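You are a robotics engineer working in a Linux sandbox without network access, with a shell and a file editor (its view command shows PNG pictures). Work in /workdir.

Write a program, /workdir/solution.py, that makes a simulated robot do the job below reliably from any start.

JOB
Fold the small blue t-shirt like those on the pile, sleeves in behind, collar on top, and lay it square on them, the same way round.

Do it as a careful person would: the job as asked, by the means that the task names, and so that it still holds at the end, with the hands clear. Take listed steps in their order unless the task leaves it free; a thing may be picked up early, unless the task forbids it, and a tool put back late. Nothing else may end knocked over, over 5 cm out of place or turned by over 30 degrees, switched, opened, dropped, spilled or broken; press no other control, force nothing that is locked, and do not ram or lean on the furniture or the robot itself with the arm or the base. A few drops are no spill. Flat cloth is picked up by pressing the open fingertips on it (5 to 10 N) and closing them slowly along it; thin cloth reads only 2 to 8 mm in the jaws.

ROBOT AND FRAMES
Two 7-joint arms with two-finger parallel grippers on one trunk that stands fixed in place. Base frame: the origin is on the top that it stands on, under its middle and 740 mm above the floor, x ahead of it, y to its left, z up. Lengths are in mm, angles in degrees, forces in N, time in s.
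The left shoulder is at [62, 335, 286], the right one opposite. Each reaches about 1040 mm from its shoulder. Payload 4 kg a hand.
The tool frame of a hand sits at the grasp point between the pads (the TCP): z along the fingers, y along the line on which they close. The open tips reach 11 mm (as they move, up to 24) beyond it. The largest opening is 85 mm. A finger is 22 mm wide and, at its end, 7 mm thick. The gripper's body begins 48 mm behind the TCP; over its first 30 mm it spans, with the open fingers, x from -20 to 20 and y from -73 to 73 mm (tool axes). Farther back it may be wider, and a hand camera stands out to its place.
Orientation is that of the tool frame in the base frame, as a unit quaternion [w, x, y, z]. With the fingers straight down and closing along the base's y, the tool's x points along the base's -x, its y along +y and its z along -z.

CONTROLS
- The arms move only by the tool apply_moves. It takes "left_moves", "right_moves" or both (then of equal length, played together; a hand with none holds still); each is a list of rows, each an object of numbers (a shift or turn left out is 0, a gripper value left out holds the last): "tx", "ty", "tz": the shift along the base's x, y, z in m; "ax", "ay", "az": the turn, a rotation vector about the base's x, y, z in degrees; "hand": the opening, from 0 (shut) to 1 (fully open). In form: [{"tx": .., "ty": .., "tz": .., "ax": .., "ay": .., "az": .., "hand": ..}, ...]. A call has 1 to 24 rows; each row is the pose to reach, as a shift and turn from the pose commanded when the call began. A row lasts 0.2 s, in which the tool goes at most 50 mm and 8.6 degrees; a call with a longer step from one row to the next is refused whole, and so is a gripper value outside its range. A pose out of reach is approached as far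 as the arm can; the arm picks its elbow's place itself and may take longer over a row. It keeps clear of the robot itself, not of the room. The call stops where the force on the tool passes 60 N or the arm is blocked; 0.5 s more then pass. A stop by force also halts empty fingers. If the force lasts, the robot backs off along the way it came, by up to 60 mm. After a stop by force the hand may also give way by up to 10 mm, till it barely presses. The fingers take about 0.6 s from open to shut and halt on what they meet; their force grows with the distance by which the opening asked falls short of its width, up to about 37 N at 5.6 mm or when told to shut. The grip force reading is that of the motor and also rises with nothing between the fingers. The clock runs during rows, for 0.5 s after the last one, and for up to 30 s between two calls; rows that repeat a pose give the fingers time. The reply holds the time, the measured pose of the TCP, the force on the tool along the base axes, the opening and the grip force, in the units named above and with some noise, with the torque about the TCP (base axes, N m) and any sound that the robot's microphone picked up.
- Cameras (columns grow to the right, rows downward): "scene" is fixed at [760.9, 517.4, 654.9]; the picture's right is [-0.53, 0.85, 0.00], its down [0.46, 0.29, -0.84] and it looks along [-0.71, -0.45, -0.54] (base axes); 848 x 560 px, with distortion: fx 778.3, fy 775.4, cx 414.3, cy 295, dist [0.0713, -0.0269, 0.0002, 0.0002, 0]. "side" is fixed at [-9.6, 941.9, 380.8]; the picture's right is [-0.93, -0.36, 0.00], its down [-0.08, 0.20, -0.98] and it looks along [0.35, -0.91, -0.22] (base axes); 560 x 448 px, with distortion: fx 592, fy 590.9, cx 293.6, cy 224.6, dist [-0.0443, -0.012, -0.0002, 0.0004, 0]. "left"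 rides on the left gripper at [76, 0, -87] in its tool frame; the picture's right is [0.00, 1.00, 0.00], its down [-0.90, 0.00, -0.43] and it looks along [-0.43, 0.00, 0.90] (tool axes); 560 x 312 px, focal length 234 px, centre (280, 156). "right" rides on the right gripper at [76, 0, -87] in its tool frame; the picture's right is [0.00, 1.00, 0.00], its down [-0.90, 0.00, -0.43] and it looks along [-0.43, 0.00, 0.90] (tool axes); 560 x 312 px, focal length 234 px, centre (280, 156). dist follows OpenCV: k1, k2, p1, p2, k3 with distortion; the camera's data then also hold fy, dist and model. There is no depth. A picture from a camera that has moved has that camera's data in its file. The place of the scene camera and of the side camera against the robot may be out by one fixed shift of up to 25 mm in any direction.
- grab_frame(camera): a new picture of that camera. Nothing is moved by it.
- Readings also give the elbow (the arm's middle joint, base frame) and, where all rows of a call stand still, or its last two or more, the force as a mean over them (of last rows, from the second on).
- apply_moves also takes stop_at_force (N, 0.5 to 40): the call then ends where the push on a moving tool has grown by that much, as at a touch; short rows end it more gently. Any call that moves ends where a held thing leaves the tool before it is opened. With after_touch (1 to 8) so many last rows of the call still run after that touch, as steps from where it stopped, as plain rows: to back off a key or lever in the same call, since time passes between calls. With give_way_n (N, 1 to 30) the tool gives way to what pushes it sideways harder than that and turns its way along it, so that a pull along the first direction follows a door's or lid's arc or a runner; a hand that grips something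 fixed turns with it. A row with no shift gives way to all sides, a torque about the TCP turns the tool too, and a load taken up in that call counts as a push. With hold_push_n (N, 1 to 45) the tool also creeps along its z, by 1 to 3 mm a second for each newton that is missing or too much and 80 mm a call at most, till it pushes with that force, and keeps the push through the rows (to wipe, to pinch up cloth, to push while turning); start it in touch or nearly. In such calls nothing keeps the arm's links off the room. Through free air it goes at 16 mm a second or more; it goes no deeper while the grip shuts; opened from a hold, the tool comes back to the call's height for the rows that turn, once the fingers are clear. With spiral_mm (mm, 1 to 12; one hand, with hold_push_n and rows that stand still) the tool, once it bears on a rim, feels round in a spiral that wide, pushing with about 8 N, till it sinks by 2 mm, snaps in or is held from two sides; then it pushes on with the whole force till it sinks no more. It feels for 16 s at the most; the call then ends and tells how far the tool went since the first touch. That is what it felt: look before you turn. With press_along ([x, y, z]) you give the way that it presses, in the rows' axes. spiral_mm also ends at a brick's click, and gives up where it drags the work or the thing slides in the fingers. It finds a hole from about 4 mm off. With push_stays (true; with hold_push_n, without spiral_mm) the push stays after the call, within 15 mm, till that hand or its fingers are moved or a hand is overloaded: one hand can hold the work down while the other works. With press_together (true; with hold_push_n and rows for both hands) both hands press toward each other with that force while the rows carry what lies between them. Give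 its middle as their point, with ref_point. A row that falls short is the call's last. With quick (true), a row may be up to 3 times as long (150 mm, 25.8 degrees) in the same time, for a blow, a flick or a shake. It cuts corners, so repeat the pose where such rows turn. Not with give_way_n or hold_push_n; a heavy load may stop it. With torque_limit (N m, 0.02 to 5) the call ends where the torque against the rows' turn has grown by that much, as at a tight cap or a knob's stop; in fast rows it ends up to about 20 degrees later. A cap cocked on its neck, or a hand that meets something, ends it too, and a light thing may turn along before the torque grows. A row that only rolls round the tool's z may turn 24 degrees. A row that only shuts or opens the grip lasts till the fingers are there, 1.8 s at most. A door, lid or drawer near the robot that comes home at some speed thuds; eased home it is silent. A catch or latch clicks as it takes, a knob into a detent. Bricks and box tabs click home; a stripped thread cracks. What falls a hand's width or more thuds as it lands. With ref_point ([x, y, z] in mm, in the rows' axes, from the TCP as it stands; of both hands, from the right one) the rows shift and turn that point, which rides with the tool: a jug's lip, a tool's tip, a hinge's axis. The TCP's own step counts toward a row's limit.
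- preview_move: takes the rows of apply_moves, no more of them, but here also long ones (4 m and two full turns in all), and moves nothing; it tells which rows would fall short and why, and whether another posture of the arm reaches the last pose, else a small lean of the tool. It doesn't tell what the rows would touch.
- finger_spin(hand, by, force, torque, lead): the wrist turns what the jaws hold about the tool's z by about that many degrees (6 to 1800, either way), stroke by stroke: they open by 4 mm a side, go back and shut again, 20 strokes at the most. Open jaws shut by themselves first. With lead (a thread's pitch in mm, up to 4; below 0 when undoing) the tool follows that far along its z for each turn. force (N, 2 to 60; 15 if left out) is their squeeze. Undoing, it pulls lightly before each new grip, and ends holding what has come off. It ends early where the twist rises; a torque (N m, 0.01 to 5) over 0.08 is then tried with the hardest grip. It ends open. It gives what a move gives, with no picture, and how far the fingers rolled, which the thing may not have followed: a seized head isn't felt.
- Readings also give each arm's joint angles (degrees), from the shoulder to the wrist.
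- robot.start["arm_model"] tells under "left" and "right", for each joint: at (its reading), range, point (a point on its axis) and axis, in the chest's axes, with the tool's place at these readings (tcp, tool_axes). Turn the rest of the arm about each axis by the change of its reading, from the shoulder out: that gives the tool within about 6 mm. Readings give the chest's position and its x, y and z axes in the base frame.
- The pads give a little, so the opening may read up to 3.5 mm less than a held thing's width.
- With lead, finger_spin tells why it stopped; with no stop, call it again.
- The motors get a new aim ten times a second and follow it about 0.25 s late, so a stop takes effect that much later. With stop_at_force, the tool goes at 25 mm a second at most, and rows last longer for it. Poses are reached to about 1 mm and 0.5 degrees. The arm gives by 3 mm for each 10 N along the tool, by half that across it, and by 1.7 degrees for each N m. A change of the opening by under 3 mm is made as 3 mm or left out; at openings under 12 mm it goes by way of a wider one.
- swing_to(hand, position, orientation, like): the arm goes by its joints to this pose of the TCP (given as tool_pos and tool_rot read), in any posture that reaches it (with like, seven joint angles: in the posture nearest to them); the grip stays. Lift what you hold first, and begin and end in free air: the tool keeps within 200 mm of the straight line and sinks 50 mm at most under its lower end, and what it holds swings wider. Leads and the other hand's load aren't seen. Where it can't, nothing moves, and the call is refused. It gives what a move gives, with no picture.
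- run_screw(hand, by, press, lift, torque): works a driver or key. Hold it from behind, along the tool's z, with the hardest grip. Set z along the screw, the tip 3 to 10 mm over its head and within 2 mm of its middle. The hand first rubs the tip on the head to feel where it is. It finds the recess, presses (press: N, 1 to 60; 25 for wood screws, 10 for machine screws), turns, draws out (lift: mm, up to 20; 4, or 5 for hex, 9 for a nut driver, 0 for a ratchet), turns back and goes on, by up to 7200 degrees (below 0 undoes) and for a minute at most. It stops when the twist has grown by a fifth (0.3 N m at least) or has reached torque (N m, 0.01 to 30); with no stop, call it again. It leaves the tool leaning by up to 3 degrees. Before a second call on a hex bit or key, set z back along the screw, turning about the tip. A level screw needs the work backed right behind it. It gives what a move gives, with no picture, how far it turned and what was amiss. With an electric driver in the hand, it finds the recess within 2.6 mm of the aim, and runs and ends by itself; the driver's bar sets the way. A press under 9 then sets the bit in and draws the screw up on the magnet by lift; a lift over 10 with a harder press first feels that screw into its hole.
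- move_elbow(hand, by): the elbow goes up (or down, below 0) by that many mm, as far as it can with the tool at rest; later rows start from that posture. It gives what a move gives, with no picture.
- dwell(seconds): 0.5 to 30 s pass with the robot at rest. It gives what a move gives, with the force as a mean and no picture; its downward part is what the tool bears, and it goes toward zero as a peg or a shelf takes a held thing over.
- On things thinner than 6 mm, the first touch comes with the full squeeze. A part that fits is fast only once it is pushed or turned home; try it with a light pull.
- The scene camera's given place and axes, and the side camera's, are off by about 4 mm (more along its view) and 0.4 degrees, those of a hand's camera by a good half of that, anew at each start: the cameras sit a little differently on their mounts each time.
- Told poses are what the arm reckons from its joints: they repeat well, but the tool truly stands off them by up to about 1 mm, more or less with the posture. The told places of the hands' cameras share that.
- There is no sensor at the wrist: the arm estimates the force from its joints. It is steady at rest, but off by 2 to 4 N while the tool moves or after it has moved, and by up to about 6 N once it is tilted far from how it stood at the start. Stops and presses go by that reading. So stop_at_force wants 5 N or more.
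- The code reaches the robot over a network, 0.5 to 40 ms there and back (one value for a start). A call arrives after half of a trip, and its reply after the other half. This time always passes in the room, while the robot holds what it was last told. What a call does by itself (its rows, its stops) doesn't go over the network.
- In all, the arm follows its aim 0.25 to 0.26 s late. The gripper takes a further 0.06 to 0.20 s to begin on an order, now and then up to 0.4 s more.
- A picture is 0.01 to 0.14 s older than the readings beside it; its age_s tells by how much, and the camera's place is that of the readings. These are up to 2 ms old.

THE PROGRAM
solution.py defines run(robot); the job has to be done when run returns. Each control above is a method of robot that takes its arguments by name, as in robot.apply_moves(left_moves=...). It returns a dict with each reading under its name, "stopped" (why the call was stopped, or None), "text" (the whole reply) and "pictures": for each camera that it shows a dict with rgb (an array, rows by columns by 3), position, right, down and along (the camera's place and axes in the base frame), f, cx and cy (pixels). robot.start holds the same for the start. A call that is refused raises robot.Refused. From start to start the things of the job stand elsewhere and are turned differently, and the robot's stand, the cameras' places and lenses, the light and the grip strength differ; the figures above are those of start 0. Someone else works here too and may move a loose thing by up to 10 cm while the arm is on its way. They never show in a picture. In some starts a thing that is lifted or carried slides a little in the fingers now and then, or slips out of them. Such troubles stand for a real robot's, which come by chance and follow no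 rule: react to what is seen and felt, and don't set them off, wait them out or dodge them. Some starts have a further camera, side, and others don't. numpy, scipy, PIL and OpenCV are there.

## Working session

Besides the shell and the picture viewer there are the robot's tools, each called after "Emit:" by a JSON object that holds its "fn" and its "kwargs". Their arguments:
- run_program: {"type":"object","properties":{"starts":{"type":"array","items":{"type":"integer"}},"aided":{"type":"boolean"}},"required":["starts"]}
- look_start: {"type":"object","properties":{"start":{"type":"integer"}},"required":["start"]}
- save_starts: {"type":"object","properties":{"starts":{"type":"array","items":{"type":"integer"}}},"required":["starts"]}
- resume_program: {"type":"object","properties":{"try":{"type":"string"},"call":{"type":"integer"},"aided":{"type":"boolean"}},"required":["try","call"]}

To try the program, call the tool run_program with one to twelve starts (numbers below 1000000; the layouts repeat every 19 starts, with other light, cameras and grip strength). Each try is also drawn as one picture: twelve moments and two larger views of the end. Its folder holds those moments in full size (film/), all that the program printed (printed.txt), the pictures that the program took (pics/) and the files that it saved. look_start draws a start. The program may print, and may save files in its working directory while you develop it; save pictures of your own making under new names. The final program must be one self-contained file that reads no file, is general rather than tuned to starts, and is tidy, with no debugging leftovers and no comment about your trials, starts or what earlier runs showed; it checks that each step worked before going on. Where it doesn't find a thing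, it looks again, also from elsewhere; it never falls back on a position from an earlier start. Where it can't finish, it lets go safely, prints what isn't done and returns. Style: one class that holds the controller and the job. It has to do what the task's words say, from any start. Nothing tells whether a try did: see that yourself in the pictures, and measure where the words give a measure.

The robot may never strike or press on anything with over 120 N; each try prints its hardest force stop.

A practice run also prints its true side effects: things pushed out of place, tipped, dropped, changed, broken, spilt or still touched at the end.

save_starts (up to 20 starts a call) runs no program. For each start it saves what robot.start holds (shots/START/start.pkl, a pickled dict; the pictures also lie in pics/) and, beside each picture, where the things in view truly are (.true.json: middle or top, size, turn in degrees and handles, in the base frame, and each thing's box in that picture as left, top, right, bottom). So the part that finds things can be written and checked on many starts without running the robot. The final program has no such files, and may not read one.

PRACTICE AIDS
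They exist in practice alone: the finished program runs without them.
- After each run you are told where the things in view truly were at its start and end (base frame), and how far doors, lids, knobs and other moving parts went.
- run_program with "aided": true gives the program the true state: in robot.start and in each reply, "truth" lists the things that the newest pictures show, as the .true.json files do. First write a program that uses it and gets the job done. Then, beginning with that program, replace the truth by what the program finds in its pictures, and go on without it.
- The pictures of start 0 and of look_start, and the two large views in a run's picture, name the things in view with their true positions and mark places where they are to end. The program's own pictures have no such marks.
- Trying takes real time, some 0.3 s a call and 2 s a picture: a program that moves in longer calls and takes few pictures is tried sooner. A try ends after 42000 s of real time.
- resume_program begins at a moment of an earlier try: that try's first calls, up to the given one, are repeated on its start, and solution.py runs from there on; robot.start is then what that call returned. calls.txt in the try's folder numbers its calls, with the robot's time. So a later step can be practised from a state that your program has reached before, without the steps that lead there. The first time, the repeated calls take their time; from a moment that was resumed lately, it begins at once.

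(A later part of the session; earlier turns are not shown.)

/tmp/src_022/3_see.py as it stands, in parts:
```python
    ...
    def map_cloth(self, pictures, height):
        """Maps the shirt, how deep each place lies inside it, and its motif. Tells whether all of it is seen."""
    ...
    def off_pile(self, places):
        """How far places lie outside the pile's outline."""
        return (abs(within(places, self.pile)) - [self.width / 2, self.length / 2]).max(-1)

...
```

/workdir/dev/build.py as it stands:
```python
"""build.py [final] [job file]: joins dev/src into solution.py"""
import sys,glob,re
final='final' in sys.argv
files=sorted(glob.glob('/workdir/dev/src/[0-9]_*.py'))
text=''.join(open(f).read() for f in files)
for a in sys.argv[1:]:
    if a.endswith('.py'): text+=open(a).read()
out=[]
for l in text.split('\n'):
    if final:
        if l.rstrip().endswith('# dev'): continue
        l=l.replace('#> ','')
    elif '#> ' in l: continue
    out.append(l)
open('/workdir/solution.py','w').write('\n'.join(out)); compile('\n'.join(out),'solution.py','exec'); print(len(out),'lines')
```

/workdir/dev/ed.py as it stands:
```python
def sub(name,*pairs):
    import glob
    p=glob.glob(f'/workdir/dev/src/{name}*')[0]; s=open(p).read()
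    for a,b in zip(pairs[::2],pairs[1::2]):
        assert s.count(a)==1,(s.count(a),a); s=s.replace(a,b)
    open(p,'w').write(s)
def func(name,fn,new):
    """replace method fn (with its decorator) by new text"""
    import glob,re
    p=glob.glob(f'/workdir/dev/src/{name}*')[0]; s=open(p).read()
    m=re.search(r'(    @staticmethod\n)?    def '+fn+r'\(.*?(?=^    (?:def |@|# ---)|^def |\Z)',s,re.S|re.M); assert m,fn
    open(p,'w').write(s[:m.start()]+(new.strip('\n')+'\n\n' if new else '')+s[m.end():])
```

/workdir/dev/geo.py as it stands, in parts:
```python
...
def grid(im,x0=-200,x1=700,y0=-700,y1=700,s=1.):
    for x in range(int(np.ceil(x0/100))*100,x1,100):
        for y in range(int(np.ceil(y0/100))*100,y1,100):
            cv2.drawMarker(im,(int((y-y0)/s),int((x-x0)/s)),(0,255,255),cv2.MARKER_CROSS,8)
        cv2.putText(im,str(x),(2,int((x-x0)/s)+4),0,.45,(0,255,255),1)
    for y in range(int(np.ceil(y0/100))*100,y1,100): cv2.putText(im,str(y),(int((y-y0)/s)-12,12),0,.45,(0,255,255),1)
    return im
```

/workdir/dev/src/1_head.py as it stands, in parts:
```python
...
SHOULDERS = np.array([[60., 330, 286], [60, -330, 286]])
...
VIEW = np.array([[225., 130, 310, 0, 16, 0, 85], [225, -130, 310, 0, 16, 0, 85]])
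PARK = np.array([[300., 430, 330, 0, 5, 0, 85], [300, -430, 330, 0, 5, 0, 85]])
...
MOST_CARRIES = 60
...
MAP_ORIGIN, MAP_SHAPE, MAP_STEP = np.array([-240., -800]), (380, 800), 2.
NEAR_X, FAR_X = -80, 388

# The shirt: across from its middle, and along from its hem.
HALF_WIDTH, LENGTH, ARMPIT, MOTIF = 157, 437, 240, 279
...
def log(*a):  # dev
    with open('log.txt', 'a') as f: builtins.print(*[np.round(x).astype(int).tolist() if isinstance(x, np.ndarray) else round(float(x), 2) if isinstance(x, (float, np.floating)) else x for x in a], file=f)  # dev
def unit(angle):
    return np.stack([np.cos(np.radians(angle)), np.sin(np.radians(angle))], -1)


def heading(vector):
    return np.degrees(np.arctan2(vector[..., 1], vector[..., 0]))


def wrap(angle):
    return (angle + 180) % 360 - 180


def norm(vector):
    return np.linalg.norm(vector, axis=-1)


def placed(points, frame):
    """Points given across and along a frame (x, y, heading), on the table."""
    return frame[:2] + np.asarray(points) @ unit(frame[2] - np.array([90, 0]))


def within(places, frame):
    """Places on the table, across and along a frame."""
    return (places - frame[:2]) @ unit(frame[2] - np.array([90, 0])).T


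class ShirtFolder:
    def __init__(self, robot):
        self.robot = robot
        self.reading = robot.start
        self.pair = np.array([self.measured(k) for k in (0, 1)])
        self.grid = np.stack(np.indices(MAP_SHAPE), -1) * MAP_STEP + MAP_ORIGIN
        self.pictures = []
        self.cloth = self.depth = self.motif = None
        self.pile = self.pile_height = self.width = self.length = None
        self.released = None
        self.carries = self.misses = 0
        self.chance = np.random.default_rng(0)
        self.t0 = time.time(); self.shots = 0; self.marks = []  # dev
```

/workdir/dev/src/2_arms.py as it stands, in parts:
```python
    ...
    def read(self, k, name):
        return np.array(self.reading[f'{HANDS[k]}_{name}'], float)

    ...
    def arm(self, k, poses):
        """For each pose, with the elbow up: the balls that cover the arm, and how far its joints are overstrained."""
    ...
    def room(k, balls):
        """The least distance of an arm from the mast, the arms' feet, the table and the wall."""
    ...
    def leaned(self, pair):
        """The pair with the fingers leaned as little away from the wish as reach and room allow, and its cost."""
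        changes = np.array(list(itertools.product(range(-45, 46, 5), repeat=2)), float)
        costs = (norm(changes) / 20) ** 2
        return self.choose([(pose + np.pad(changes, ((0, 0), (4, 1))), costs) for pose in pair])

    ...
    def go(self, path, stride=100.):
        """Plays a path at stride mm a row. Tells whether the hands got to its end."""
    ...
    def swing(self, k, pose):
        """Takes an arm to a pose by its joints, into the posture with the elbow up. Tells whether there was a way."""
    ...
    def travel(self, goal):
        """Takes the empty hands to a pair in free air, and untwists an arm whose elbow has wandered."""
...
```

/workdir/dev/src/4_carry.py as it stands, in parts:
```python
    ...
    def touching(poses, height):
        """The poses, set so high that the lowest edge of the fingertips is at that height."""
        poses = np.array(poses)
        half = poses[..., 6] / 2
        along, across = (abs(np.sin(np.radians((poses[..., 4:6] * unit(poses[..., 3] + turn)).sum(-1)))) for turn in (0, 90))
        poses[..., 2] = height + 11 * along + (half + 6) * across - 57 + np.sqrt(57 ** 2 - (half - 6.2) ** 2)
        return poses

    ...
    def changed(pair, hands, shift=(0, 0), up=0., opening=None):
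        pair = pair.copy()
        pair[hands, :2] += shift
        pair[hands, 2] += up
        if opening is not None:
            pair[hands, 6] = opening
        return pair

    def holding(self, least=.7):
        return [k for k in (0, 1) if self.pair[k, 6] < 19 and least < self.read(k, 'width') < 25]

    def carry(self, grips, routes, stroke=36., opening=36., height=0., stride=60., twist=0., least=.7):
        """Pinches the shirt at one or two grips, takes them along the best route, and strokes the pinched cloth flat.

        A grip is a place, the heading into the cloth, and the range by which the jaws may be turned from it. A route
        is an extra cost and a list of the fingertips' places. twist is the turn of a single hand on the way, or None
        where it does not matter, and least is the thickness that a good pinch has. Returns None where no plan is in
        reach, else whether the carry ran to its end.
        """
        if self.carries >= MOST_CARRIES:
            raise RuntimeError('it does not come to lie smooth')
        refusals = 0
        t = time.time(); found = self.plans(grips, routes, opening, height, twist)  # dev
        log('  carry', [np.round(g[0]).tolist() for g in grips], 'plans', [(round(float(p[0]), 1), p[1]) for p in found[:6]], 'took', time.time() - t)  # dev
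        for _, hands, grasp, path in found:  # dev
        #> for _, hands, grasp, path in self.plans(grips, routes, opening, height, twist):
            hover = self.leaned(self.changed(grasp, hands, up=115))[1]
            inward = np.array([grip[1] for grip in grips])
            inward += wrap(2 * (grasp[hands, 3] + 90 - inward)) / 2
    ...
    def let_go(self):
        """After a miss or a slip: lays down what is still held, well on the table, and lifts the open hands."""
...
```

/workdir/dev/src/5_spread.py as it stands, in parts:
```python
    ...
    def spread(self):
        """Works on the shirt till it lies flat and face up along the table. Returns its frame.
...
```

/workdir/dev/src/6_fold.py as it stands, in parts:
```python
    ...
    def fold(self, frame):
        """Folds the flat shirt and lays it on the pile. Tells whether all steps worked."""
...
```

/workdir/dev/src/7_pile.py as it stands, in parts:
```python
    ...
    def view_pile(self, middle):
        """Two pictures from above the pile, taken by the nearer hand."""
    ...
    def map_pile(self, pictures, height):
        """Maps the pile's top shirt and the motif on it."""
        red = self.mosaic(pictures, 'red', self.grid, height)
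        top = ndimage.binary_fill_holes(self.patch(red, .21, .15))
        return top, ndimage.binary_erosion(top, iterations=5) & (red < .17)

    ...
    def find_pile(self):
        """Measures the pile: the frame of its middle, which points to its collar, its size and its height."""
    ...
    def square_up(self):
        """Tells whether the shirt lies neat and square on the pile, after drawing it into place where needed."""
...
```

```bash
cd /workdir/dev; cat src/5_spread.py src/6_fold.py src/7_pile.py src/9_job.py
```

```text
    # ------------------------------------------------------------------ spreading the shirt out

    @staticmethod
    def swept(*keys):
        """The places of two grips along key frames of (x, y, z of their middle, heading of the first, distance)."""
        route = []
        for start, end in zip(np.array(keys[:-1], float), np.array(keys[1:], float)):
            count = int(max(norm((end - start)[:3]) / 118, abs(end - start)[3] / 30)) + 1
            for x, y, z, angle, distance in np.linspace(start, end, count + 1)[1:]:
                route.append([np.r_[[x, y] + sign * unit(angle) * distance / 2, z] for sign in SIDES])
        return route

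    def lay_routes(self, places, distance, middle_x, face_down, toward):
        """Routes that lift the shirt by two places and lay it along the table.

        The face that looks the way the hands go comes to lie down. face_down is the heading, as the shirt lies now,
        of the face that should, and toward is the sign of y toward which the hands had better go.
        """
        middle, angle, hang = np.mean(places, 0), heading(places[0] - places[1]), 400
        routes = []
        for way, end in itertools.product(SIDES, range(-360, 361, 180)):
            if abs(end - angle) > 200:
                continue
            wrong = face_down is not None and way * unit(face_down + end - angle)[1] < 0
            keys = [[*middle, 0, angle, distance], [*middle, 40, angle, distance],
                    [250, np.clip(middle[1], -60, 60), hang * .7, angle, distance]]
            if abs(end - angle) > 30:
                keys += [[255, 0, hang + 10, angle, distance], [255, 0, hang + 15, end, distance]]
            keys += [[middle_x + x, way * y, z, end + 5 * way, distance]
                     for x, y, z in ((38, -265, hang + 15), (38, -265, hang), (4, 120, 30), (0, 170, 6))]
            routes.append((abs(end - angle) / 45 + 40 * wrong + 15 * (way == -toward), self.swept(*keys)))
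        return routes

    def draw_out(self, grip, **pinch):
        """Lifts the shirt by one grip and draws it out along the table."""
        middle, far = self.grid[self.cloth].mean(0), min(340, abs(self.pile[1]) - 180)
        over = [max(middle[0], 150), np.clip(middle[1], -170, 170)] if abs(middle[1]) < 330 else [270, middle[1]]
        routes = []
        for way in SIDES:
            keys = [[*grip[0], 0], [*grip[0], 40 + pinch['height']], [*(grip[0] + middle) / 2, 220], [*over, 480],
                    [260, -way * 190, 520], [260, way * (far - 40), 45], [260, way * far, 10]]
            routes.append((0, np.array(self.swept(*np.pad(keys, ((0, 0), (0, 2)))))[:, :1]))
        return self.carry([grip], routes, stride=80, twist=None, **pinch)

    def lift_by_tip(self, held):
        """Draws the shirt out by the tip that lies farthest from where it was last held, or takes it off the pile."""
        on_pile = np.where(self.off_pile(self.grid) < -45, self.depth, 0) * self.chance.uniform(.5, 1, MAP_SHAPE)
        if on_pile.max() > 20 and (self.cloth & self.workable(self.grid)).sum() < 1500:
            place = self.grid.reshape(-1, 2)[np.argmax(on_pile)]
            return self.draw_out((place, self.pile[2], (-45, 45)), height=self.pile_height + 4, opening=60)
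        line = self.outline(self.cloth)
        reach = norm(line - (self.grid[self.cloth].mean(0) if held is None else held))
        tips = np.flatnonzero(reach == ndimage.maximum_filter1d(reach, 31, mode='wrap'))
        order = np.argsort(self.chance.normal(-reach[tips], 40 * self.misses))
        for i in np.r_[tips[order], np.arange(0, len(line), 30)]:
            inward = heading(line[norm(line - line[i]) < 45].mean(0) - line[i] +
                             3 * unit(heading(line[(i + 5) % len(line)] - line[i - 5]) + 90))
            done = self.draw_out((self.inset(line[i] + 14 * unit(inward), 9), inward, (-30, 30)), height=2 - min(self.misses, 3))
            if done is not None:
                return done
        return None

    def lift_by_two(self, places, middle_x, face_down=None, toward=0):
        """Lifts the shirt by two places, with the cloth taut between them, and lays it out along the table."""
        places, opening = np.array([self.inset(place, 4) for place in places]), 32
        along, distance = heading(places[1] - places[0]), norm(places[1] - places[0]) - opening + 5
        if distance < 135:
            return None
        grips = [(places[0], along, (-28, 28)), (places[1], along + 180, (-28, 28))]
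        return self.carry(grips, self.lay_routes(places, distance, middle_x, face_down, toward), 28, opening, -min(self.misses, 2))

    def stitching(self, line):
        """For each point of an outline and each distance inside it: how much darker it is there than to both sides."""
        inward = unit(heading(np.roll(line, -8, 0) - np.roll(line, 8, 0)) + 90)
        shade = self.mosaic(self.pictures, 'shade', line[:, None] + inward[:, None] * np.arange(6., 26)[:, None], 5)
        shade = ndimage.uniform_filter1d(np.nan_to_num(shade), 15, axis=0, mode='wrap')
        return np.minimum(shade[:, :-8], shade[:, 8:]) - shade[:, 4:-4]

    def find_edges(self, held):
        """Long pieces of the outline that begin at a corner, as (merit, two places, outward heading), the best first.

        A piece counts for more where it is straight, ends at a second corner or shows the hem's stitching.
        """
        line = self.outline(self.cloth)
        sharp, stitching, found = self.sharpness(line), self.stitching(line), []
        corners = np.flatnonzero((sharp > .45) & (sharp == ndimage.maximum_filter1d(sharp, 21, mode='wrap')))
        for corner, way in itertools.product(corners, SIDES):
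            index = (corner + way * np.arange(190)) % len(line)
            edge, options = line[index] - line[corner], []
            for n in np.flatnonzero(abs(norm(edge) - 265) < 60):
                along, inward = unit(heading(edge[n]) + np.array([0, 90 * way]))
                aside, second = edge[:n] @ inward, min(sharp[index[n]], 1)
                dent = (np.minimum(np.maximum.accumulate(-aside), np.maximum.accumulate(-aside[::-1])[::-1]) + aside).max()
                merit = min(sharp[corner], 1) + .6 * second + aside.min() / 70 - dent / (60 if second > .6 else 15)
                if second > .45 and np.median(stitching[index[10:n - 10]], axis=0).max() > .03:
                    merit += .6 + second
                else:
                    merit -= abs(norm(edge[n]) - 310) / 130
                if held is not None:
                    merit += .15 * (norm(line[corner] - held) < 80) - 2 * (norm(line[corner] + edge[n] / 2 - held) < 80)
                options.append((merit, [line[corner] + 12 * along, line[index[n]] - 14 * along], heading(-inward)))
            if options:
                merit, places, outward = max(options, key=lambda option: option[0])
                found.append((merit, [self.inset(place, 8) for place in places], outward))
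        return sorted(found, key=lambda option: self.chance.normal(-option[0], .2 * self.misses))

    def find_end(self, collar, held):
        """The frame in which the shirt's hem or its collar end best matches the outline, and how well (1 at best).

        The end that was last held counts for less: a lip may be turned under there.
        """
        edge = self.edge(BODY, lambda u, v: (v > 392) | (abs(v - 170) < 40) if collar else v < 150)
        inside = np.array(list(itertools.product(range(-135, 136, 15), np.arange(20, 250, 15) + 130 * collar)))
        tolerance = np.where(abs(edge[:, 0]) < HALF_WIDTH, 5 if collar else 8, 14)

        def match(frame):
            score = np.exp(-(self.misfit(edge, frame) / tolerance) ** 2).mean() - 2 * np.mean(self.misfit(inside, frame) < 0)
            if self.motif.sum() > 50:
                score -= .3 * np.clip(norm(within(self.grid[self.motif].mean(0), frame) - [0, MOTIF]) / 40 - .7, -.3, 1)
            return score - .3 * (held is not None and norm(placed([0, 400 * collar], frame) - held) < 100)

        line, frames = self.outline(self.cloth), []
        for i in range(0, len(line), 3):
            ahead = np.roll(line, -i, 0)[:200]
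            end = ahead[np.argmin(abs(norm(ahead - line[i]) - 300))]
            frame = np.r_[(line[i] + end) / 2, heading(end - line[i]) + 90]
            frames.append(np.r_[placed([0, 394], frame), frame[2] + 180] if collar else frame)
        frame = max((self.fit(edge, frame, [5]) for frame in sorted(frames, key=match)[-8:]), key=match)
        return match(frame), frame

    def lift_by_end(self, collar, frame):
        """Lifts the shirt by both shoulders or both corners of the hem, and lays it out face up, collar to the left."""
        line = within(self.outline(self.cloth), frame)
        if collar:
            places = [line[np.argmin(norm((line - [side * 140, 398]) * [2, 1]))] - [0, 6] for side in SIDES]
        else:
            places = [line[np.argmin(norm(line - [side * 230, -75]))] + [-side * 11, 3] for side in SIDES]
        return self.lift_by_two(placed(places, frame), 220, frame[2] + 180 * (self.face_up() != collar), 1 if collar else -1)

    def face_up(self):
        return self.motif.sum() * MAP_STEP ** 2 > 500

    def lifts(self, held, history, areas):
        """The ways to go on spreading the shirt, the most promising first, as (name, method, arguments).

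        Both hands are used for as long as the areas that the shirt has covered keep growing.
        """
        stalled = np.argmax(np.array(areas[::-1]) + 1500 * np.arange(len(areas)))
        hopeful = stalled < np.interp(areas[-1], [70000, 85000, 115000, 125000], [0, 2, 3, 7])
        if self.misses < 4 and (hopeful or history[-1:] == ['tip']):
            ends = [(*self.find_end(collar, held), collar) for collar in (False, True)]
            log('  ends', *[x for e in ends for x in e[:2]])  # dev
            (hem_match, hem, _), (top_match, top, _) = ends
            if min(hem_match, top_match) > .55 and abs(wrap(hem[2] - top[2])) < 15:
                whole_hem = within(hem[:2], top)[1] < 12 or history[-1:] == ['shoulders']
                order = [0, 1] if self.face_up() and whole_hem and history[-2:] != ['hem'] * 2 else [1, 0]
            else:
                order = np.argsort([-hem_match, -top_match - .1])
            edges = self.find_edges(held)
            for match, frame, collar in (ends[i] for i in order):
                if match > (.6 if edges and edges[0][0] > 1.9 else .45):
                    yield 'shoulders' if collar else 'hem', self.lift_by_end, (collar, frame)
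            for merit, places, outward in edges:
                log('  edge', merit, *places)  # dev
                if merit > .3 - .25 * (hopeful or history[-2:] == ['tip'] * 2):
                    face_down = outward + 180 * (not self.face_up()) if areas[-1] > 90000 else None
                    yield 'edge', self.lift_by_two, (places, 230, face_down)
        yield 'tip', self.lift_by_tip, (held,)

    def spread(self):
        """Works on the shirt till it lies flat and face up along the table. Returns its frame.

        The hands take it to the pile best with its collar to the left, so it is turned round where it can be.
        """
        held, history, areas, turns_left = None, [], [], 2
        while True:
            self.look()
            if self.face_up():
                frame = self.lying_as(BODY, 90 * np.sign(self.grid[self.motif].mean(0)[1] - self.grid[self.cloth].mean(0)[1]))
                if frame is not None and abs(abs(frame[2]) - 90) < 14 and (abs(placed([0, 220], frame) - [230, 0]) < [50, 100]).all():
                    if frame[2] > 0 or not turns_left:
                        return frame
                    turns_left -= 1
            areas = areas * (history[-1:] != ['tip']) + [self.cloth.sum() * MAP_STEP ** 2]
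            for name, lift, arguments in self.lifts(held, history, areas):
                done = lift(*arguments)
                if done is not None:
                    self.mark([], text=name); log('OP', name, done)  # dev
                    held = self.released if done else None
                    history.append(name)
                    break
            else:
                raise RuntimeError('no part of the shirt is in reach')

    # ------------------------------------------------------------------ folding

    @staticmethod
    def trimmed(low, high, start=0.):
        """The outline of the shirt's body between two lines along it, from a line across it up to the collar."""
        shape = np.clip(BODY, [low, start], [high, LENGTH])
        shape[2:, 1] = np.interp(shape[2:, 0], *BODY[:1:-1].T)
        return shape

    def lying_as(self, shape, angle, slack=1.):
        """The shirt's frame if it lies face up in that shape, roughly along a heading; else None."""
        def sleeveless(across, along):
            return (abs(across) < 130) | (along < ARMPIT - 30)

        frame, edge = self.locate(shape, angle, sleeveless), self.edge(shape, sleeveless)
        folded = np.isin(edge[:, 0], shape[:2, 0]) & (abs(edge[:, 0]) < HALF_WIDTH) | (edge[:, 1] == shape[0, 1]) & (shape[0, 1] > 0)
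        wrong = abs(self.misfit(edge, frame)) / np.where(folded, 16, 11) / slack
        motif = within(self.grid[self.motif].mean(0), frame) - [0, MOTIF] if self.face_up() else np.full(2, np.inf)
        self.mark(placed(shape, frame), (0, 255, 255), line=True); log('  lying', frame, 'wrong', np.percentile(wrong, 90), wrong.max(), 'motif', np.clip(motif, -999, 999), self.misfit(edge, frame)[::4] if np.median(wrong) < .5 else '')  # dev
        return frame if np.percentile(wrong, 90) < 1 and wrong.max() < 1.8 and norm(motif) < 18 * slack else None

    def tuck_under(self, places, outward, flap, pull):
        """Pinches up a ridge at both ends of a fold line, lifts it till the flap beyond it hangs free, and lays
        the shirt down again over that flap, drawn outward by pull."""
        opening = 32
        taut = places + np.outer(SIDES, 4 * unit(heading(places[0] - places[1])))
        keys = [(-opening / 2 - 4, 14), (-.45 * flap, .5 * flap), (-.92 * flap, flap + 8), (-.72 * flap, flap - 8),
                (-.45 * flap, .55 * flap), (-22, 40), (pull, 8)]
        route = [np.c_[taut + shift * unit(outward), [z, z]] for shift, z in keys]
        grips = [(place, outward + 180, (-8, 8)) for place in places]
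        return self.workable(places).all() and self.carry(grips, [(0, route)], opening, opening, -min(self.misses, 2), 35)

    def tuck_side(self, frame, side):
        """Folds one side in behind, with its sleeve."""
        places = self.span(*placed([[side * (self.width / 2 - 20), -30], [side * (self.width / 2 - 32), LENGTH + 30]], frame), 9)
        outward = frame[2] - 90 * side
        return self.tuck_under(places, outward, 150, FAR_X - 3 - places[:, 0].max() if unit(outward)[0] > 0 else 21)

    def tuck_hem(self, frame):
        """Folds the hem in behind, so far that the pinch for the last fold will hold it too."""
        line = (LENGTH - self.length) / 2 + 32
        return self.tuck_under(self.span(*placed([[-self.width, line], [self.width, line]], frame), 12), frame[2] + 180, line + 2, 10)

    def fold(self, frame):
        """Folds the flat shirt and lays it on the pile. Tells whether all steps worked."""
        half, outer = self.width / 2 - 14, 1 if unit(frame[2])[1] > 0 else -1
        shapes = [BODY, self.trimmed(*sorted((outer * half, -outer * HALF_WIDTH))), self.trimmed(-half, half),
                  self.trimmed(-half, half, (LENGTH - self.length) / 2 + 30)]
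        steps = [lambda: self.tuck_side(frame, outer), lambda: self.tuck_side(frame, -outer),
                 lambda: self.tuck_hem(frame), lambda: self.lay_on_pile(frame)]
        stage = 0
        for _ in range(len(steps) + 3):
            done = steps[stage]()
            self.mark([], text=f'fold{stage}'); log('OP fold', stage, done)  # dev
            if done and stage == len(steps) - 1:
                return True
            self.look(8)
            for stage in range(min(stage + 1, len(steps) - 1), stage - 1, -1):
                found = self.lying_as(shapes[stage], frame[2], 1.4)
                if found is not None:
                    frame = found
                    break
            else:
                return False
        return False

    # ------------------------------------------------------------------ the pile

    def view_pile(self, middle):
        """Two pictures from above the pile, taken by the nearer hand."""
        k, pictures = int(middle[1] < 0), []
        for aside in (-60, 60):
            goal = PARK.copy()
            goal[k] = np.r_[middle + [5, SIDES[k] * aside], 330, VIEW[k, 3:]]
            self.travel(goal)
            pictures.append(self.picture(k))
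        return pictures

    def map_pile(self, pictures, height):
        """Maps the pile's top shirt and the motif on it."""
        red = self.mosaic(pictures, 'red', self.grid, height)
        top = ndimage.binary_fill_holes(self.patch(red, .21, .15))
        return top, ndimage.binary_erosion(top, iterations=5) & (red < .17)

    def pile_sightings(self):
        """Rough places of the pile: where it last was, then where views of both ends of the table show it."""
        if self.pile is not None:
            yield self.pile[:2]
        for x, y, z in ((220, 500, 360), (120, 600, 420), (330, 400, 460)):
            self.travel(np.array([[x, side * y, z, 0, 0, 0, 85.] for side in SIDES]))
            top = self.map_pile([self.picture(k) for k in (0, 1)], 40)[0]
            if top.any():
                yield self.grid[top].mean(0)

    def find_pile(self):
        """Measures the pile: the frame of its middle, which points to its collar, its size and its height."""
        for place in self.pile_sightings():
            pictures = self.view_pile(place)
            motifs = [self.grid[self.map_pile([picture], 0)[1]] for picture in pictures]
            if min(map(len, motifs)) < 50:
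                continue
            feet = np.array([motif.mean(0) for motif in motifs])
            slopes = [(picture['position'][:2] - foot) / picture['position'][2] for picture, foot in zip(pictures, feet)]
            height = (feet[0] - feet[1]) @ (slopes[1] - slopes[0]) / norm(slopes[1] - slopes[0]) ** 2
            edge = self.outline(self.map_pile(pictures, height - 5)[0])
            middle, _, angle = cv2.minAreaRect(edge.astype(np.float32))
            angle += 90 * np.round(wrap(heading(middle - feet[0] - height * slopes[0]) - angle) / 90)
            width, length = np.ptp(within(edge, np.r_[middle, angle]), axis=0) + [7, 10]
            log('PILE', np.array(middle), angle, height, width, length)  # dev
            if 150 < width < 240 and 190 < length < 280 and 5 < height < 150:
                self.pile, self.pile_height, self.width, self.length = np.r_[middle, angle], height + 8, width, length
                return
        raise RuntimeError('the pile is not to be seen')

    def lay_on_pile(self, frame):
        """Lifts the shirt at its last fold, so that the hem's part falls in behind, and lays it on the pile, collar first."""
        self.find_pile()
        line, hang, top = LENGTH - self.length + 12, self.length - 39, self.pile_height
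        places = self.span(*placed([[side * (23 - self.width / 2), line] for side in SIDES], frame), 13)
        middle, angle, distance = places.mean(0), heading(places[0] - places[1]), norm(places[0] - places[1]) + 6
        end, high = angle + wrap(self.pile[2] - frame[2]), top + hang + 40
        routes = []
        for short in (0, 5, 10, 16, 24, 40, 120, 140):
            def over(along):
                return placed([0, self.length / 2 - 16 - along], self.pile) + short * np.sign(unit(self.pile[2])[0]) * unit(self.pile[2])

            keys = [[*middle + along * unit(frame[2]), z, angle] for along, z in ((0, 0), (20, 14), (60, 110), (100, 200), (100, high))]
            keys += [[290, np.clip(self.pile[1], -120, 120), high, angle], [290, np.clip(self.pile[1], -250, 250), high, end],
                     [max(over(0)[0], 270), over(0)[1], high, end], [*over(2), high, end], [*over(2), high - 5, end]]
            keys += [[*over(along), top + z, end] for along, z in
                     ((2, hang + 15), (15, hang - 22), (hang / 2 - 14, hang / 2 - 8), (hang - 68, 38), (hang - 10, 26))]
            routes.append((short, self.swept(*[key + [distance] for key in keys])))
        grips = [(place, frame[2], (-8, 8)) for place in places]
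        return self.carry(grips, routes, 16, 40, 1 - 1.5 * min(self.misses, 2), 45, least=2 if self.misses else 4.5)

    def see_on_pile(self):
        """Maps the shirt on the pile. Returns the frame of its middle and whether it has the pile's shape and size."""
        self.map_cloth(self.view_pile(self.pile[:2]), self.pile_height + 12)
        self.snap(self.pile_height + 12)  # dev
        if not self.face_up():
            return None, False
        shape = self.trimmed(-self.width / 2, self.width / 2, LENGTH - self.length) - [0, LENGTH - self.length / 2]
        frame = self.fit(self.edge(shape), self.locate(shape, self.pile[2]), [15])
        misfit = self.misfit(self.edge(shape), frame)
        size = np.ptp(within(self.outline(self.cloth), frame), axis=0) - [self.width, self.length]
        self.mark(placed(shape, frame), (0, 255, 255), line=True); self.mark(placed(shape, self.pile), (0, 255, 0), line=True); log('ONPILE', within(frame[:2], self.pile), wrap(frame[2] - self.pile[2]), 'size', size, misfit[::2])  # dev
        return frame if size.max() < 40 else None, abs(size).max() < 22 and -25 < misfit.min() and misfit.max() < 15

    def square_up(self):
        """Tells whether the shirt lies neat and square on the pile, after drawing it into place where needed."""
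        for slides_left in range(4, -1, -1):
            frame, neat = self.see_on_pile()
            if frame is None:
                return False
            outline = within(self.outline(self.cloth), self.pile)
            beyond = np.r_[outline.max(0), -outline.min(0)] - np.tile([self.width / 2, self.length / 2], 2)
            off, turn = norm(frame[:2] - self.pile[:2]), abs(wrap(frame[2] - self.pile[2]))
            log('  off', off, 'beyond', beyond, neat)  # dev
            if neat and -20 < beyond.min() and beyond.max() < 15 and turn < 8:
                return True
            if not slides_left or off < 7 and turn < 5 or self.slide(frame) is None:
                return False

    def slide(self, frame):
        """Draws the shirt square over the pile, by the middle of the edge that leads."""
        across, along = within(self.pile[:2], frame)
        way = np.array([0, -1] if -along > abs(across) / 2 else [0, 1] if along > abs(across) else [np.sign(across), 0])
        inward, opening = heading(frame[:2] - placed(way, frame)), 32
        place = self.span(placed(200 * way, frame), frame[:2], 8)[0]
        held = within(place + opening / 2 * unit(inward), frame)
        height = self.pile_height + (2 if way[1] > 0 else 6) - 2 * min(self.misses, 2)
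        route = [[[*spot, height + 10]] for spot in np.linspace(placed(held, frame), placed(held, self.pile), 3)]
        return self.carry([(place, inward, (-8, 8))], [(0, route)], 20, opening, height, 25, wrap(self.pile[2] - frame[2]))

    # ------------------------------------------------------------------ the job

    def work(self):
        try:
            for k in (0, 1):
                if abs(self.read(k, 'joint angles')[2]) > 60:
                    self.swing(k, self.pair[k] + [0, 0, 30, 0, 0, 0, 0])
            self.find_pile()
            while not (self.fold(self.spread()) and self.square_up()):
                print('The fold did not come out neatly: beginning again.')
            self.travel(VIEW)
        except (RuntimeError, self.robot.Refused) as trouble:
            print(f'The shirt is not folded on the pile: {trouble}.')
        except Exception: log(traceback.format_exc()); print(traceback.format_exc()[-300:])  # dev


def run(robot):
    ShirtFolder(robot).work()
```

```bash
cd /workdir/dev; cat ed.py lg.sh ops.py; python3 - <<'E'
from ed import *
sub('1',"self.pile = self.pile_height = self.width = self.length = None","self.pile = self.pile_home = self.pile_height = self.width = self.length = None")
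sub('1',"NEAR_X, FAR_X = -80, 388\n","NEAR_X, FAR_X = -80, 388\nPILE_X = 115  # the least x of a pile that both hands can reach over\n")
sub('7','''    def lay_on_pile(self, frame):
        """Lifts the shirt at its last fold, so that the hem's part falls in behind, and lays it on the pile, collar first."""
        self.find_pile()
''','''    def push_pile(self, place):
        """Pushes the pile lengthwise to a place, with the sides of the open fingers."""
        k = int(self.pile[1] < 0)
        for _ in range(3):
            way = within(place, self.pile)[1]
            if abs(way) < 15:
                return
            behind, out = self.pile[2] + 180 * (way > 0), heading(self.pile - SHOULDERS[k])
            path = np.array([PARK] * 5)
            for pair, (gap, z) in zip(path, ((45, 160), (45, 8), (11 - abs(way), 8), (45 - abs(way), 8), (45 - abs(way), 160))):
                spot = self.pile[:2] + (self.length / 2 + gap) * unit(behind)
                pair[k] = self.touching([*spot, 0, out + wrap(behind - out), 0, 0, 85], z)
            self.travel(self.changed(path[0], [k], up=140))
            if not (self.go(path[:1]) and self.go(path[1:3], 20) and self.go(path[3:], 45)):
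                self.let_go()
            self.find_pile()
        raise RuntimeError('the pile does not move')

    def lay_on_pile(self, frame):
        """Lifts the shirt at its last fold, so that the hem's part falls in behind, and lays it on the pile, collar first."""
        self.find_pile()
        if self.pile[0] < PILE_X:
            self.pile_home = self.pile[:2]
            self.push_pile([PILE_X + 35, self.pile[1]])
''')
open('src/9_job.py','w').write('''    # ------------------------------------------------------------------ the job

    def fold_onto_pile(self):
        for k in (0, 1):
            if abs(self.read(k, 'joint angles')[2]) > 60:
                self.swing(k, self.pair[k] + [0, 0, 30, 0, 0, 0, 0])
        self.find_pile()
        while True:
            laid = self.fold(self.spread())
            if laid and self.square_up():
                return
            if laid and self.carries > MOST_CARRIES - 20:
                raise RuntimeError('the shirt lies on the pile, but not neatly')
            print('The fold did not come out neatly: beginning again.')

    def empty_hands(self):
        if self.holding() or self.pair[:, 2].min() < 100:
            self.let_go()

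    def put_pile_back(self):
        if self.pile_home is not None:
            self.push_pile(self.pile_home)

    def work(self):
        for step in (self.fold_onto_pile, self.empty_hands, self.put_pile_back, lambda: self.travel(VIEW)):
            try:
                step()
            except (RuntimeError, self.robot.Refused) as trouble:
                print(f'Not done: {trouble}.')
            except Exception: log(traceback.format_exc()); print(traceback.format_exc()[-300:])  # dev


def run(robot):
    ShirtFolder(robot).work()
''')
sub('4',"'it does not come to lie smooth'","'the shirt does not come to lie smooth'")
E
```

```text
def sub(name,*pairs):
    import glob
    p=glob.glob(f'/workdir/dev/src/{name}*')[0]; s=open(p).read()
    for a,b in zip(pairs[::2],pairs[1::2]):
        assert s.count(a)==1,(s.count(a),a); s=s.replace(a,b)
    open(p,'w').write(s)
def func(name,fn,new):
    """replace method fn (with its decorator) by new text"""
    import glob,re
    p=glob.glob(f'/workdir/dev/src/{name}*')[0]; s=open(p).read()
    m=re.search(r'(    @staticmethod\n)?    def '+fn+r'\(.*?(?=^    (?:def |@|# ---)|^def |\Z)',s,re.S|re.M); assert m,fn
    open(p,'w').write(s[:m.start()]+(new.strip('\n')+'\n\n' if new else '')+s[m.end():])
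cd /workdir; date +%T; for f in runs/$1*/log.txt; do echo $f; grep -E "^(OP|LOOK|  lying|  LET|ONPILE|  off|PILE|RESULT|Trace|[A-Za-z]*Error|  carry|   preview|     !)|stopped" $f | sed 's/, /,/g' | cut -c1-230; grep -c "rows elbow" $f; done
"""ops.py run: one line per start: area, op"""
import sys,glob,re
for d in sorted(glob.glob(f'/workdir/runs/{sys.argv[1]}_*'),key=lambda d:int(d.split('start')[-1])):
    out=[]
    for l in open(d+'/log.txt'):
        w=l.split()
        if l.startswith('LOOK'): out.append(f" {w[1]}:{int(w[3])//1000}{'u' if int(w[5])>500 else ''}")
        if l.startswith('OP'): out.append((w[1][0].upper() if w[1]!='fold' else 'F'+w[2])+('' if w[-1]=='True' else '!' if w[-1]=='False' else '?'))
        if l.startswith('  off'): out.append(f'(off {float(w[1]):.0f})')
        if l.startswith('ONPILE'): out.append('P')
    print(d.split('start')[-1],''.join(out))
```

```bash
cd /workdir/dev; python3 - <<'E'
from ed import *
func('7','push_pile','''
    def push_pile(self, place):
        """Pushes the pile lengthwise to a place, with the sides of the open fingers."""
        k, way = int(self.pile[1] < 0), within(place, self.pile)[1]
        behind, path = self.pile[2] + 180 * (way > 0), np.array([PARK] * 5)
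        out = heading(self.pile[:2] + self.length / 2 * unit(behind) - SHOULDERS[k, :2])
        for pair, (gap, z) in zip(path, ((45, 160), (45, 8), (11 - abs(way), 8), (45 - abs(way), 8), (45 - abs(way), 160))):
            spot = self.pile[:2] + (self.length / 2 + gap) * unit(behind)
            pair[k] = self.touching([*spot, 0, out + wrap(behind - out), 0, 0, 85], z)
        self.travel(self.changed(path[0], [k], up=140))
        if not (self.go(path[:1]) and self.go(path[1:3], 20) and self.go(path[3:], 45)):
            self.let_go()
        self.pile = np.r_[placed([0, way], self.pile), self.pile[2]]

    def fetch_pile(self):
        """Measures the pile anew, and pushes it forward where it stands too far back for both hands."""
        for _ in range(3):
            self.find_pile()
            if self.pile[0] > PILE_X:
                return
            if self.pile_home is None:
                self.pile_home = self.pile[:2]
            self.push_pile(np.array([PILE_X + 35, self.pile[1]]))
        raise RuntimeError('the pile is out of reach')

    def put_pile_back(self):
        """Returns a pile that was pushed forward to its own place."""
        if self.pile_home is None:
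            return
        self.push_pile(self.pile_home)
        pictures = self.view_pile(self.pile_home)
        self.map_cloth(pictures, self.pile_height)
        top = (self.cloth | self.map_pile(pictures, self.pile_height)[0]) & (self.off_pile(self.grid) < 100)
        log('BACK', self.grid[top].mean(0), self.pile_home)  # dev
        if not top.any() or norm(self.grid[top].mean(0) - self.pile_home) > 40:
            raise RuntimeError('the pile is not back in its place')
''')
sub('7','''        self.find_pile()
        if self.pile[0] < PILE_X:
            self.pile_home = self.pile[:2]
            self.push_pile([PILE_X + 35, self.pile[1]])
''','''        self.fetch_pile()
''')
func('9','put_pile_back','')
E
cat > job_once.py <<'E'
def run(robot):
    f = ShirtFolder(robot); f.carries = MOST_CARRIES - 24
    f.slide = lambda frame: None
    f.work()
E
python3 build.py job_once.py; cat src/9_job.py; python3 - <<'E'
import sys; sys.path.insert(0,'/workdir')
import numpy as np, solution as S
S.log=lambda *a:None
f=S.ShirtFolder.__new__(S.ShirtFolder)
f.pile=np.array([36.,-520,0]); f.length=229;f.width=189
f.travel=lambda p:print('travel',p[1].round(),f.arm(1,p[[1]])[1],f.room(1,f.arm(1,p[[1]])[0]), f.arm(1,p[[1]])[0][0,14])
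def go(path,stride=0):
    for p in path: f.travel(p)
    return True
f.go=go
f.push_pile(np.array([150.,-520])); print(f.pile); f.push_pile(np.array([36.,-520]))
E
```

```text
1088 lines
    # ------------------------------------------------------------------ the job

    def fold_onto_pile(self):
        for k in (0, 1):
            if abs(self.read(k, 'joint angles')[2]) > 60:
                self.swing(k, self.pair[k] + [0, 0, 30, 0, 0, 0, 0])
        self.find_pile()
        while True:
            laid = self.fold(self.spread())
            if laid and self.square_up():
                return
            if laid and self.carries > MOST_CARRIES - 20:
                raise RuntimeError('the shirt lies on the pile, but not neatly')
            print('The fold did not come out neatly: beginning again.')

    def empty_hands(self):
        if self.holding() or self.pair[:, 2].min() < 100:
            self.let_go()

    def work(self):
        for step in (self.fold_onto_pile, self.empty_hands, self.put_pile_back, lambda: self.travel(VIEW)):
            try:
                step()
            except (RuntimeError, self.robot.Refused) as trouble:
                print(f'Not done: {trouble}.')
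            except Exception: log(traceback.format_exc()); print(traceback.format_exc()[-300:])  # dev


def run(robot):
    ShirtFolder(robot).work()
travel [-124. -520.  287. -180.    0.    0.   85.] [0.] [56.5] [  86.62527776 -302.43159251  705.25180679]
travel [-124. -520.  147. -180.    0.    0.   85.] [0.] [56.5] [  29.53231617 -361.54692058  704.70934077]
travel [-124. -520.   -5. -180.    0.    0.   85.] [12.64810394] [56.5] [ -97.52845928 -493.10848645  640.71313221]
travel [  24. -520.   -5. -180.    0.    0.   85.] [517.52814203] [71.00168347] [  18.50614294 -552.07979834  641.24614424]
travel [ -10. -520.   -5. -180.    0.    0.   85.] [463.00041678] [79.82037292] [ -17.11309904 -540.81278875  642.16363944]
travel [ -10. -520.  147. -180.    0.    0.   85.] [0.] [71.33095386] [  65.47439319 -315.03403299  706.69828957]
[ 150. -520.    0.]
travel [ 310. -520.  287.   -0.    0.    0.   85.] [0.] [100.5] [  69.2166637  -337.01870182  706.84057663]
travel [ 310. -520.  147.   -0.    0.    0.   85.] [0.] [100.5] [ 128.96656049 -382.51962522  697.97852189]
travel [ 310. -520.   -5.   -0.    0.    0.   85.] [0.] [81.94667223] [ 248.97501814 -473.90883145  633.59126967]
travel [ 162. -520.   -5.   -0.    0.    0.   85.] [407.72499331] [81.94667223] [ 165.25851917 -527.03565164  642.84533922]
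travel [ 196. -520.   -5.   -0.    0.    0.   85.] [49.49299127] [81.94667223] [ 189.7565893  -511.94650898  642.79082864]
travel [ 196. -520.  147.   -0.    0.    0.   85.] [0.] [107.78824333] [  68.79609203 -342.33400359  706.72734772]
```

```bash
cd /workdir/dev; python3 - <<'E'
from ed import *
sub('7','''            pair[k] = self.touching([*spot, 0, out + wrap(behind - out), 0, 0, 85], z)
''','''            pair[k] = np.r_[spot, z - 14, out + wrap(behind - out), (gap / 6 - 12) * unit(behind), 85]
            pair[k] = self.touching(self.leaned(pair)[1][k], z)
''',"with the sides of the open fingers","with the open fingers")
E
python3 build.py job_once.py; python3 - <<'E'
import sys; sys.path.insert(0,'/workdir')
import numpy as np, solution as S
S.log=lambda *a:None
f=S.ShirtFolder.__new__(S.ShirtFolder)
f.pile=np.array([36.,-520,0]); f.length=229;f.width=189
f.travel=lambda p:print('travel',p[1].round(),f.arm(1,p[[1]])[1].round(),f.room(1,f.arm(1,p[[1]])[0]).round(), f.arm(1,p[[1]])[0][0,14].round())
def go(path,stride=0):
    for p in path: f.travel(p)
    if len(path)==2: print('mid',end=' '); f.travel(np.mean(path,0))
    return True
f.go=go
f.push_pile(np.array([150.,-520])); print(f.pile); f.push_pile(np.array([36.,-520]))
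E
```

```text
1089 lines
travel [-124. -520.  288. -180.    4.   -0.   85.] [0.] [48.] [  74. -317.  707.]
travel [-124. -520.  148. -180.    4.   -0.   85.] [0.] [48.] [  15. -371.  703.]
travel [-124. -520.   -4. -180.    4.   -0.   85.] [0.] [48.] [-111. -485.  638.]
travel [  24. -520.    0. -180.   29.   -0.   85.] [0.] [36.] [-138. -519.  606.]
mid travel [ -50. -520.   -2. -180.   17.   -0.   85.] [0.] [58.] [-119. -495.  630.]
travel [ -10. -520.   -1. -180.   24.   -0.   85.] [0.] [47.] [-128. -506.  619.]
travel [ -10. -520.  151. -180.   24.   -0.   85.] [0.] [82.] [   3. -383.  700.]
mid travel [ -10. -520.   75. -180.   24.   -0.   85.] [0.] [82.] [ -59. -442.  674.]
[ 150. -520.    0.]
travel [ 310. -520.  288.   -0.   -4.    0.   85.] [0.] [92.] [  87. -348.  706.]
travel [ 310. -520.  148.   -0.   -4.    0.   85.] [0.] [92.] [ 146. -389.  694.]
travel [ 310. -520.   -4.   -0.   -4.    0.   85.] [0.] [77.] [ 261. -468.  629.]
travel [ 162. -520.    0.   -0.  -29.    0.   85.] [0.] [36.] [ 286. -492.  602.]
mid travel [ 236. -520.   -2.   -0.  -17.    0.   85.] [0.] [58.] [ 268. -475.  622.]
travel [ 196. -520.   -1.   -0.  -24.    0.   85.] [0.] [47.] [ 276. -483.  613.]
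travel [ 196. -520.  151.   -0.  -24.    0.   85.] [0.] [126.] [ 156. -398.  690.]
mid travel [ 196. -520.   75.   -0.  -24.    0.   85.] [0.] [123.] [ 214. -439.  662.]
```

```bash
cd /workdir/dev; python3 - <<'E'
from ed import *
sub('7',"((45, 160), (45, 8), (11 - abs(way), 8), (45 - abs(way), 8), (45 - abs(way), 160))","((45, 160), (45, 5), (11 - abs(way), 5), (45 - abs(way), 8), (45 - abs(way), 160))")
E
python3 build.py job_once.py
```

```text
1089 lines
```

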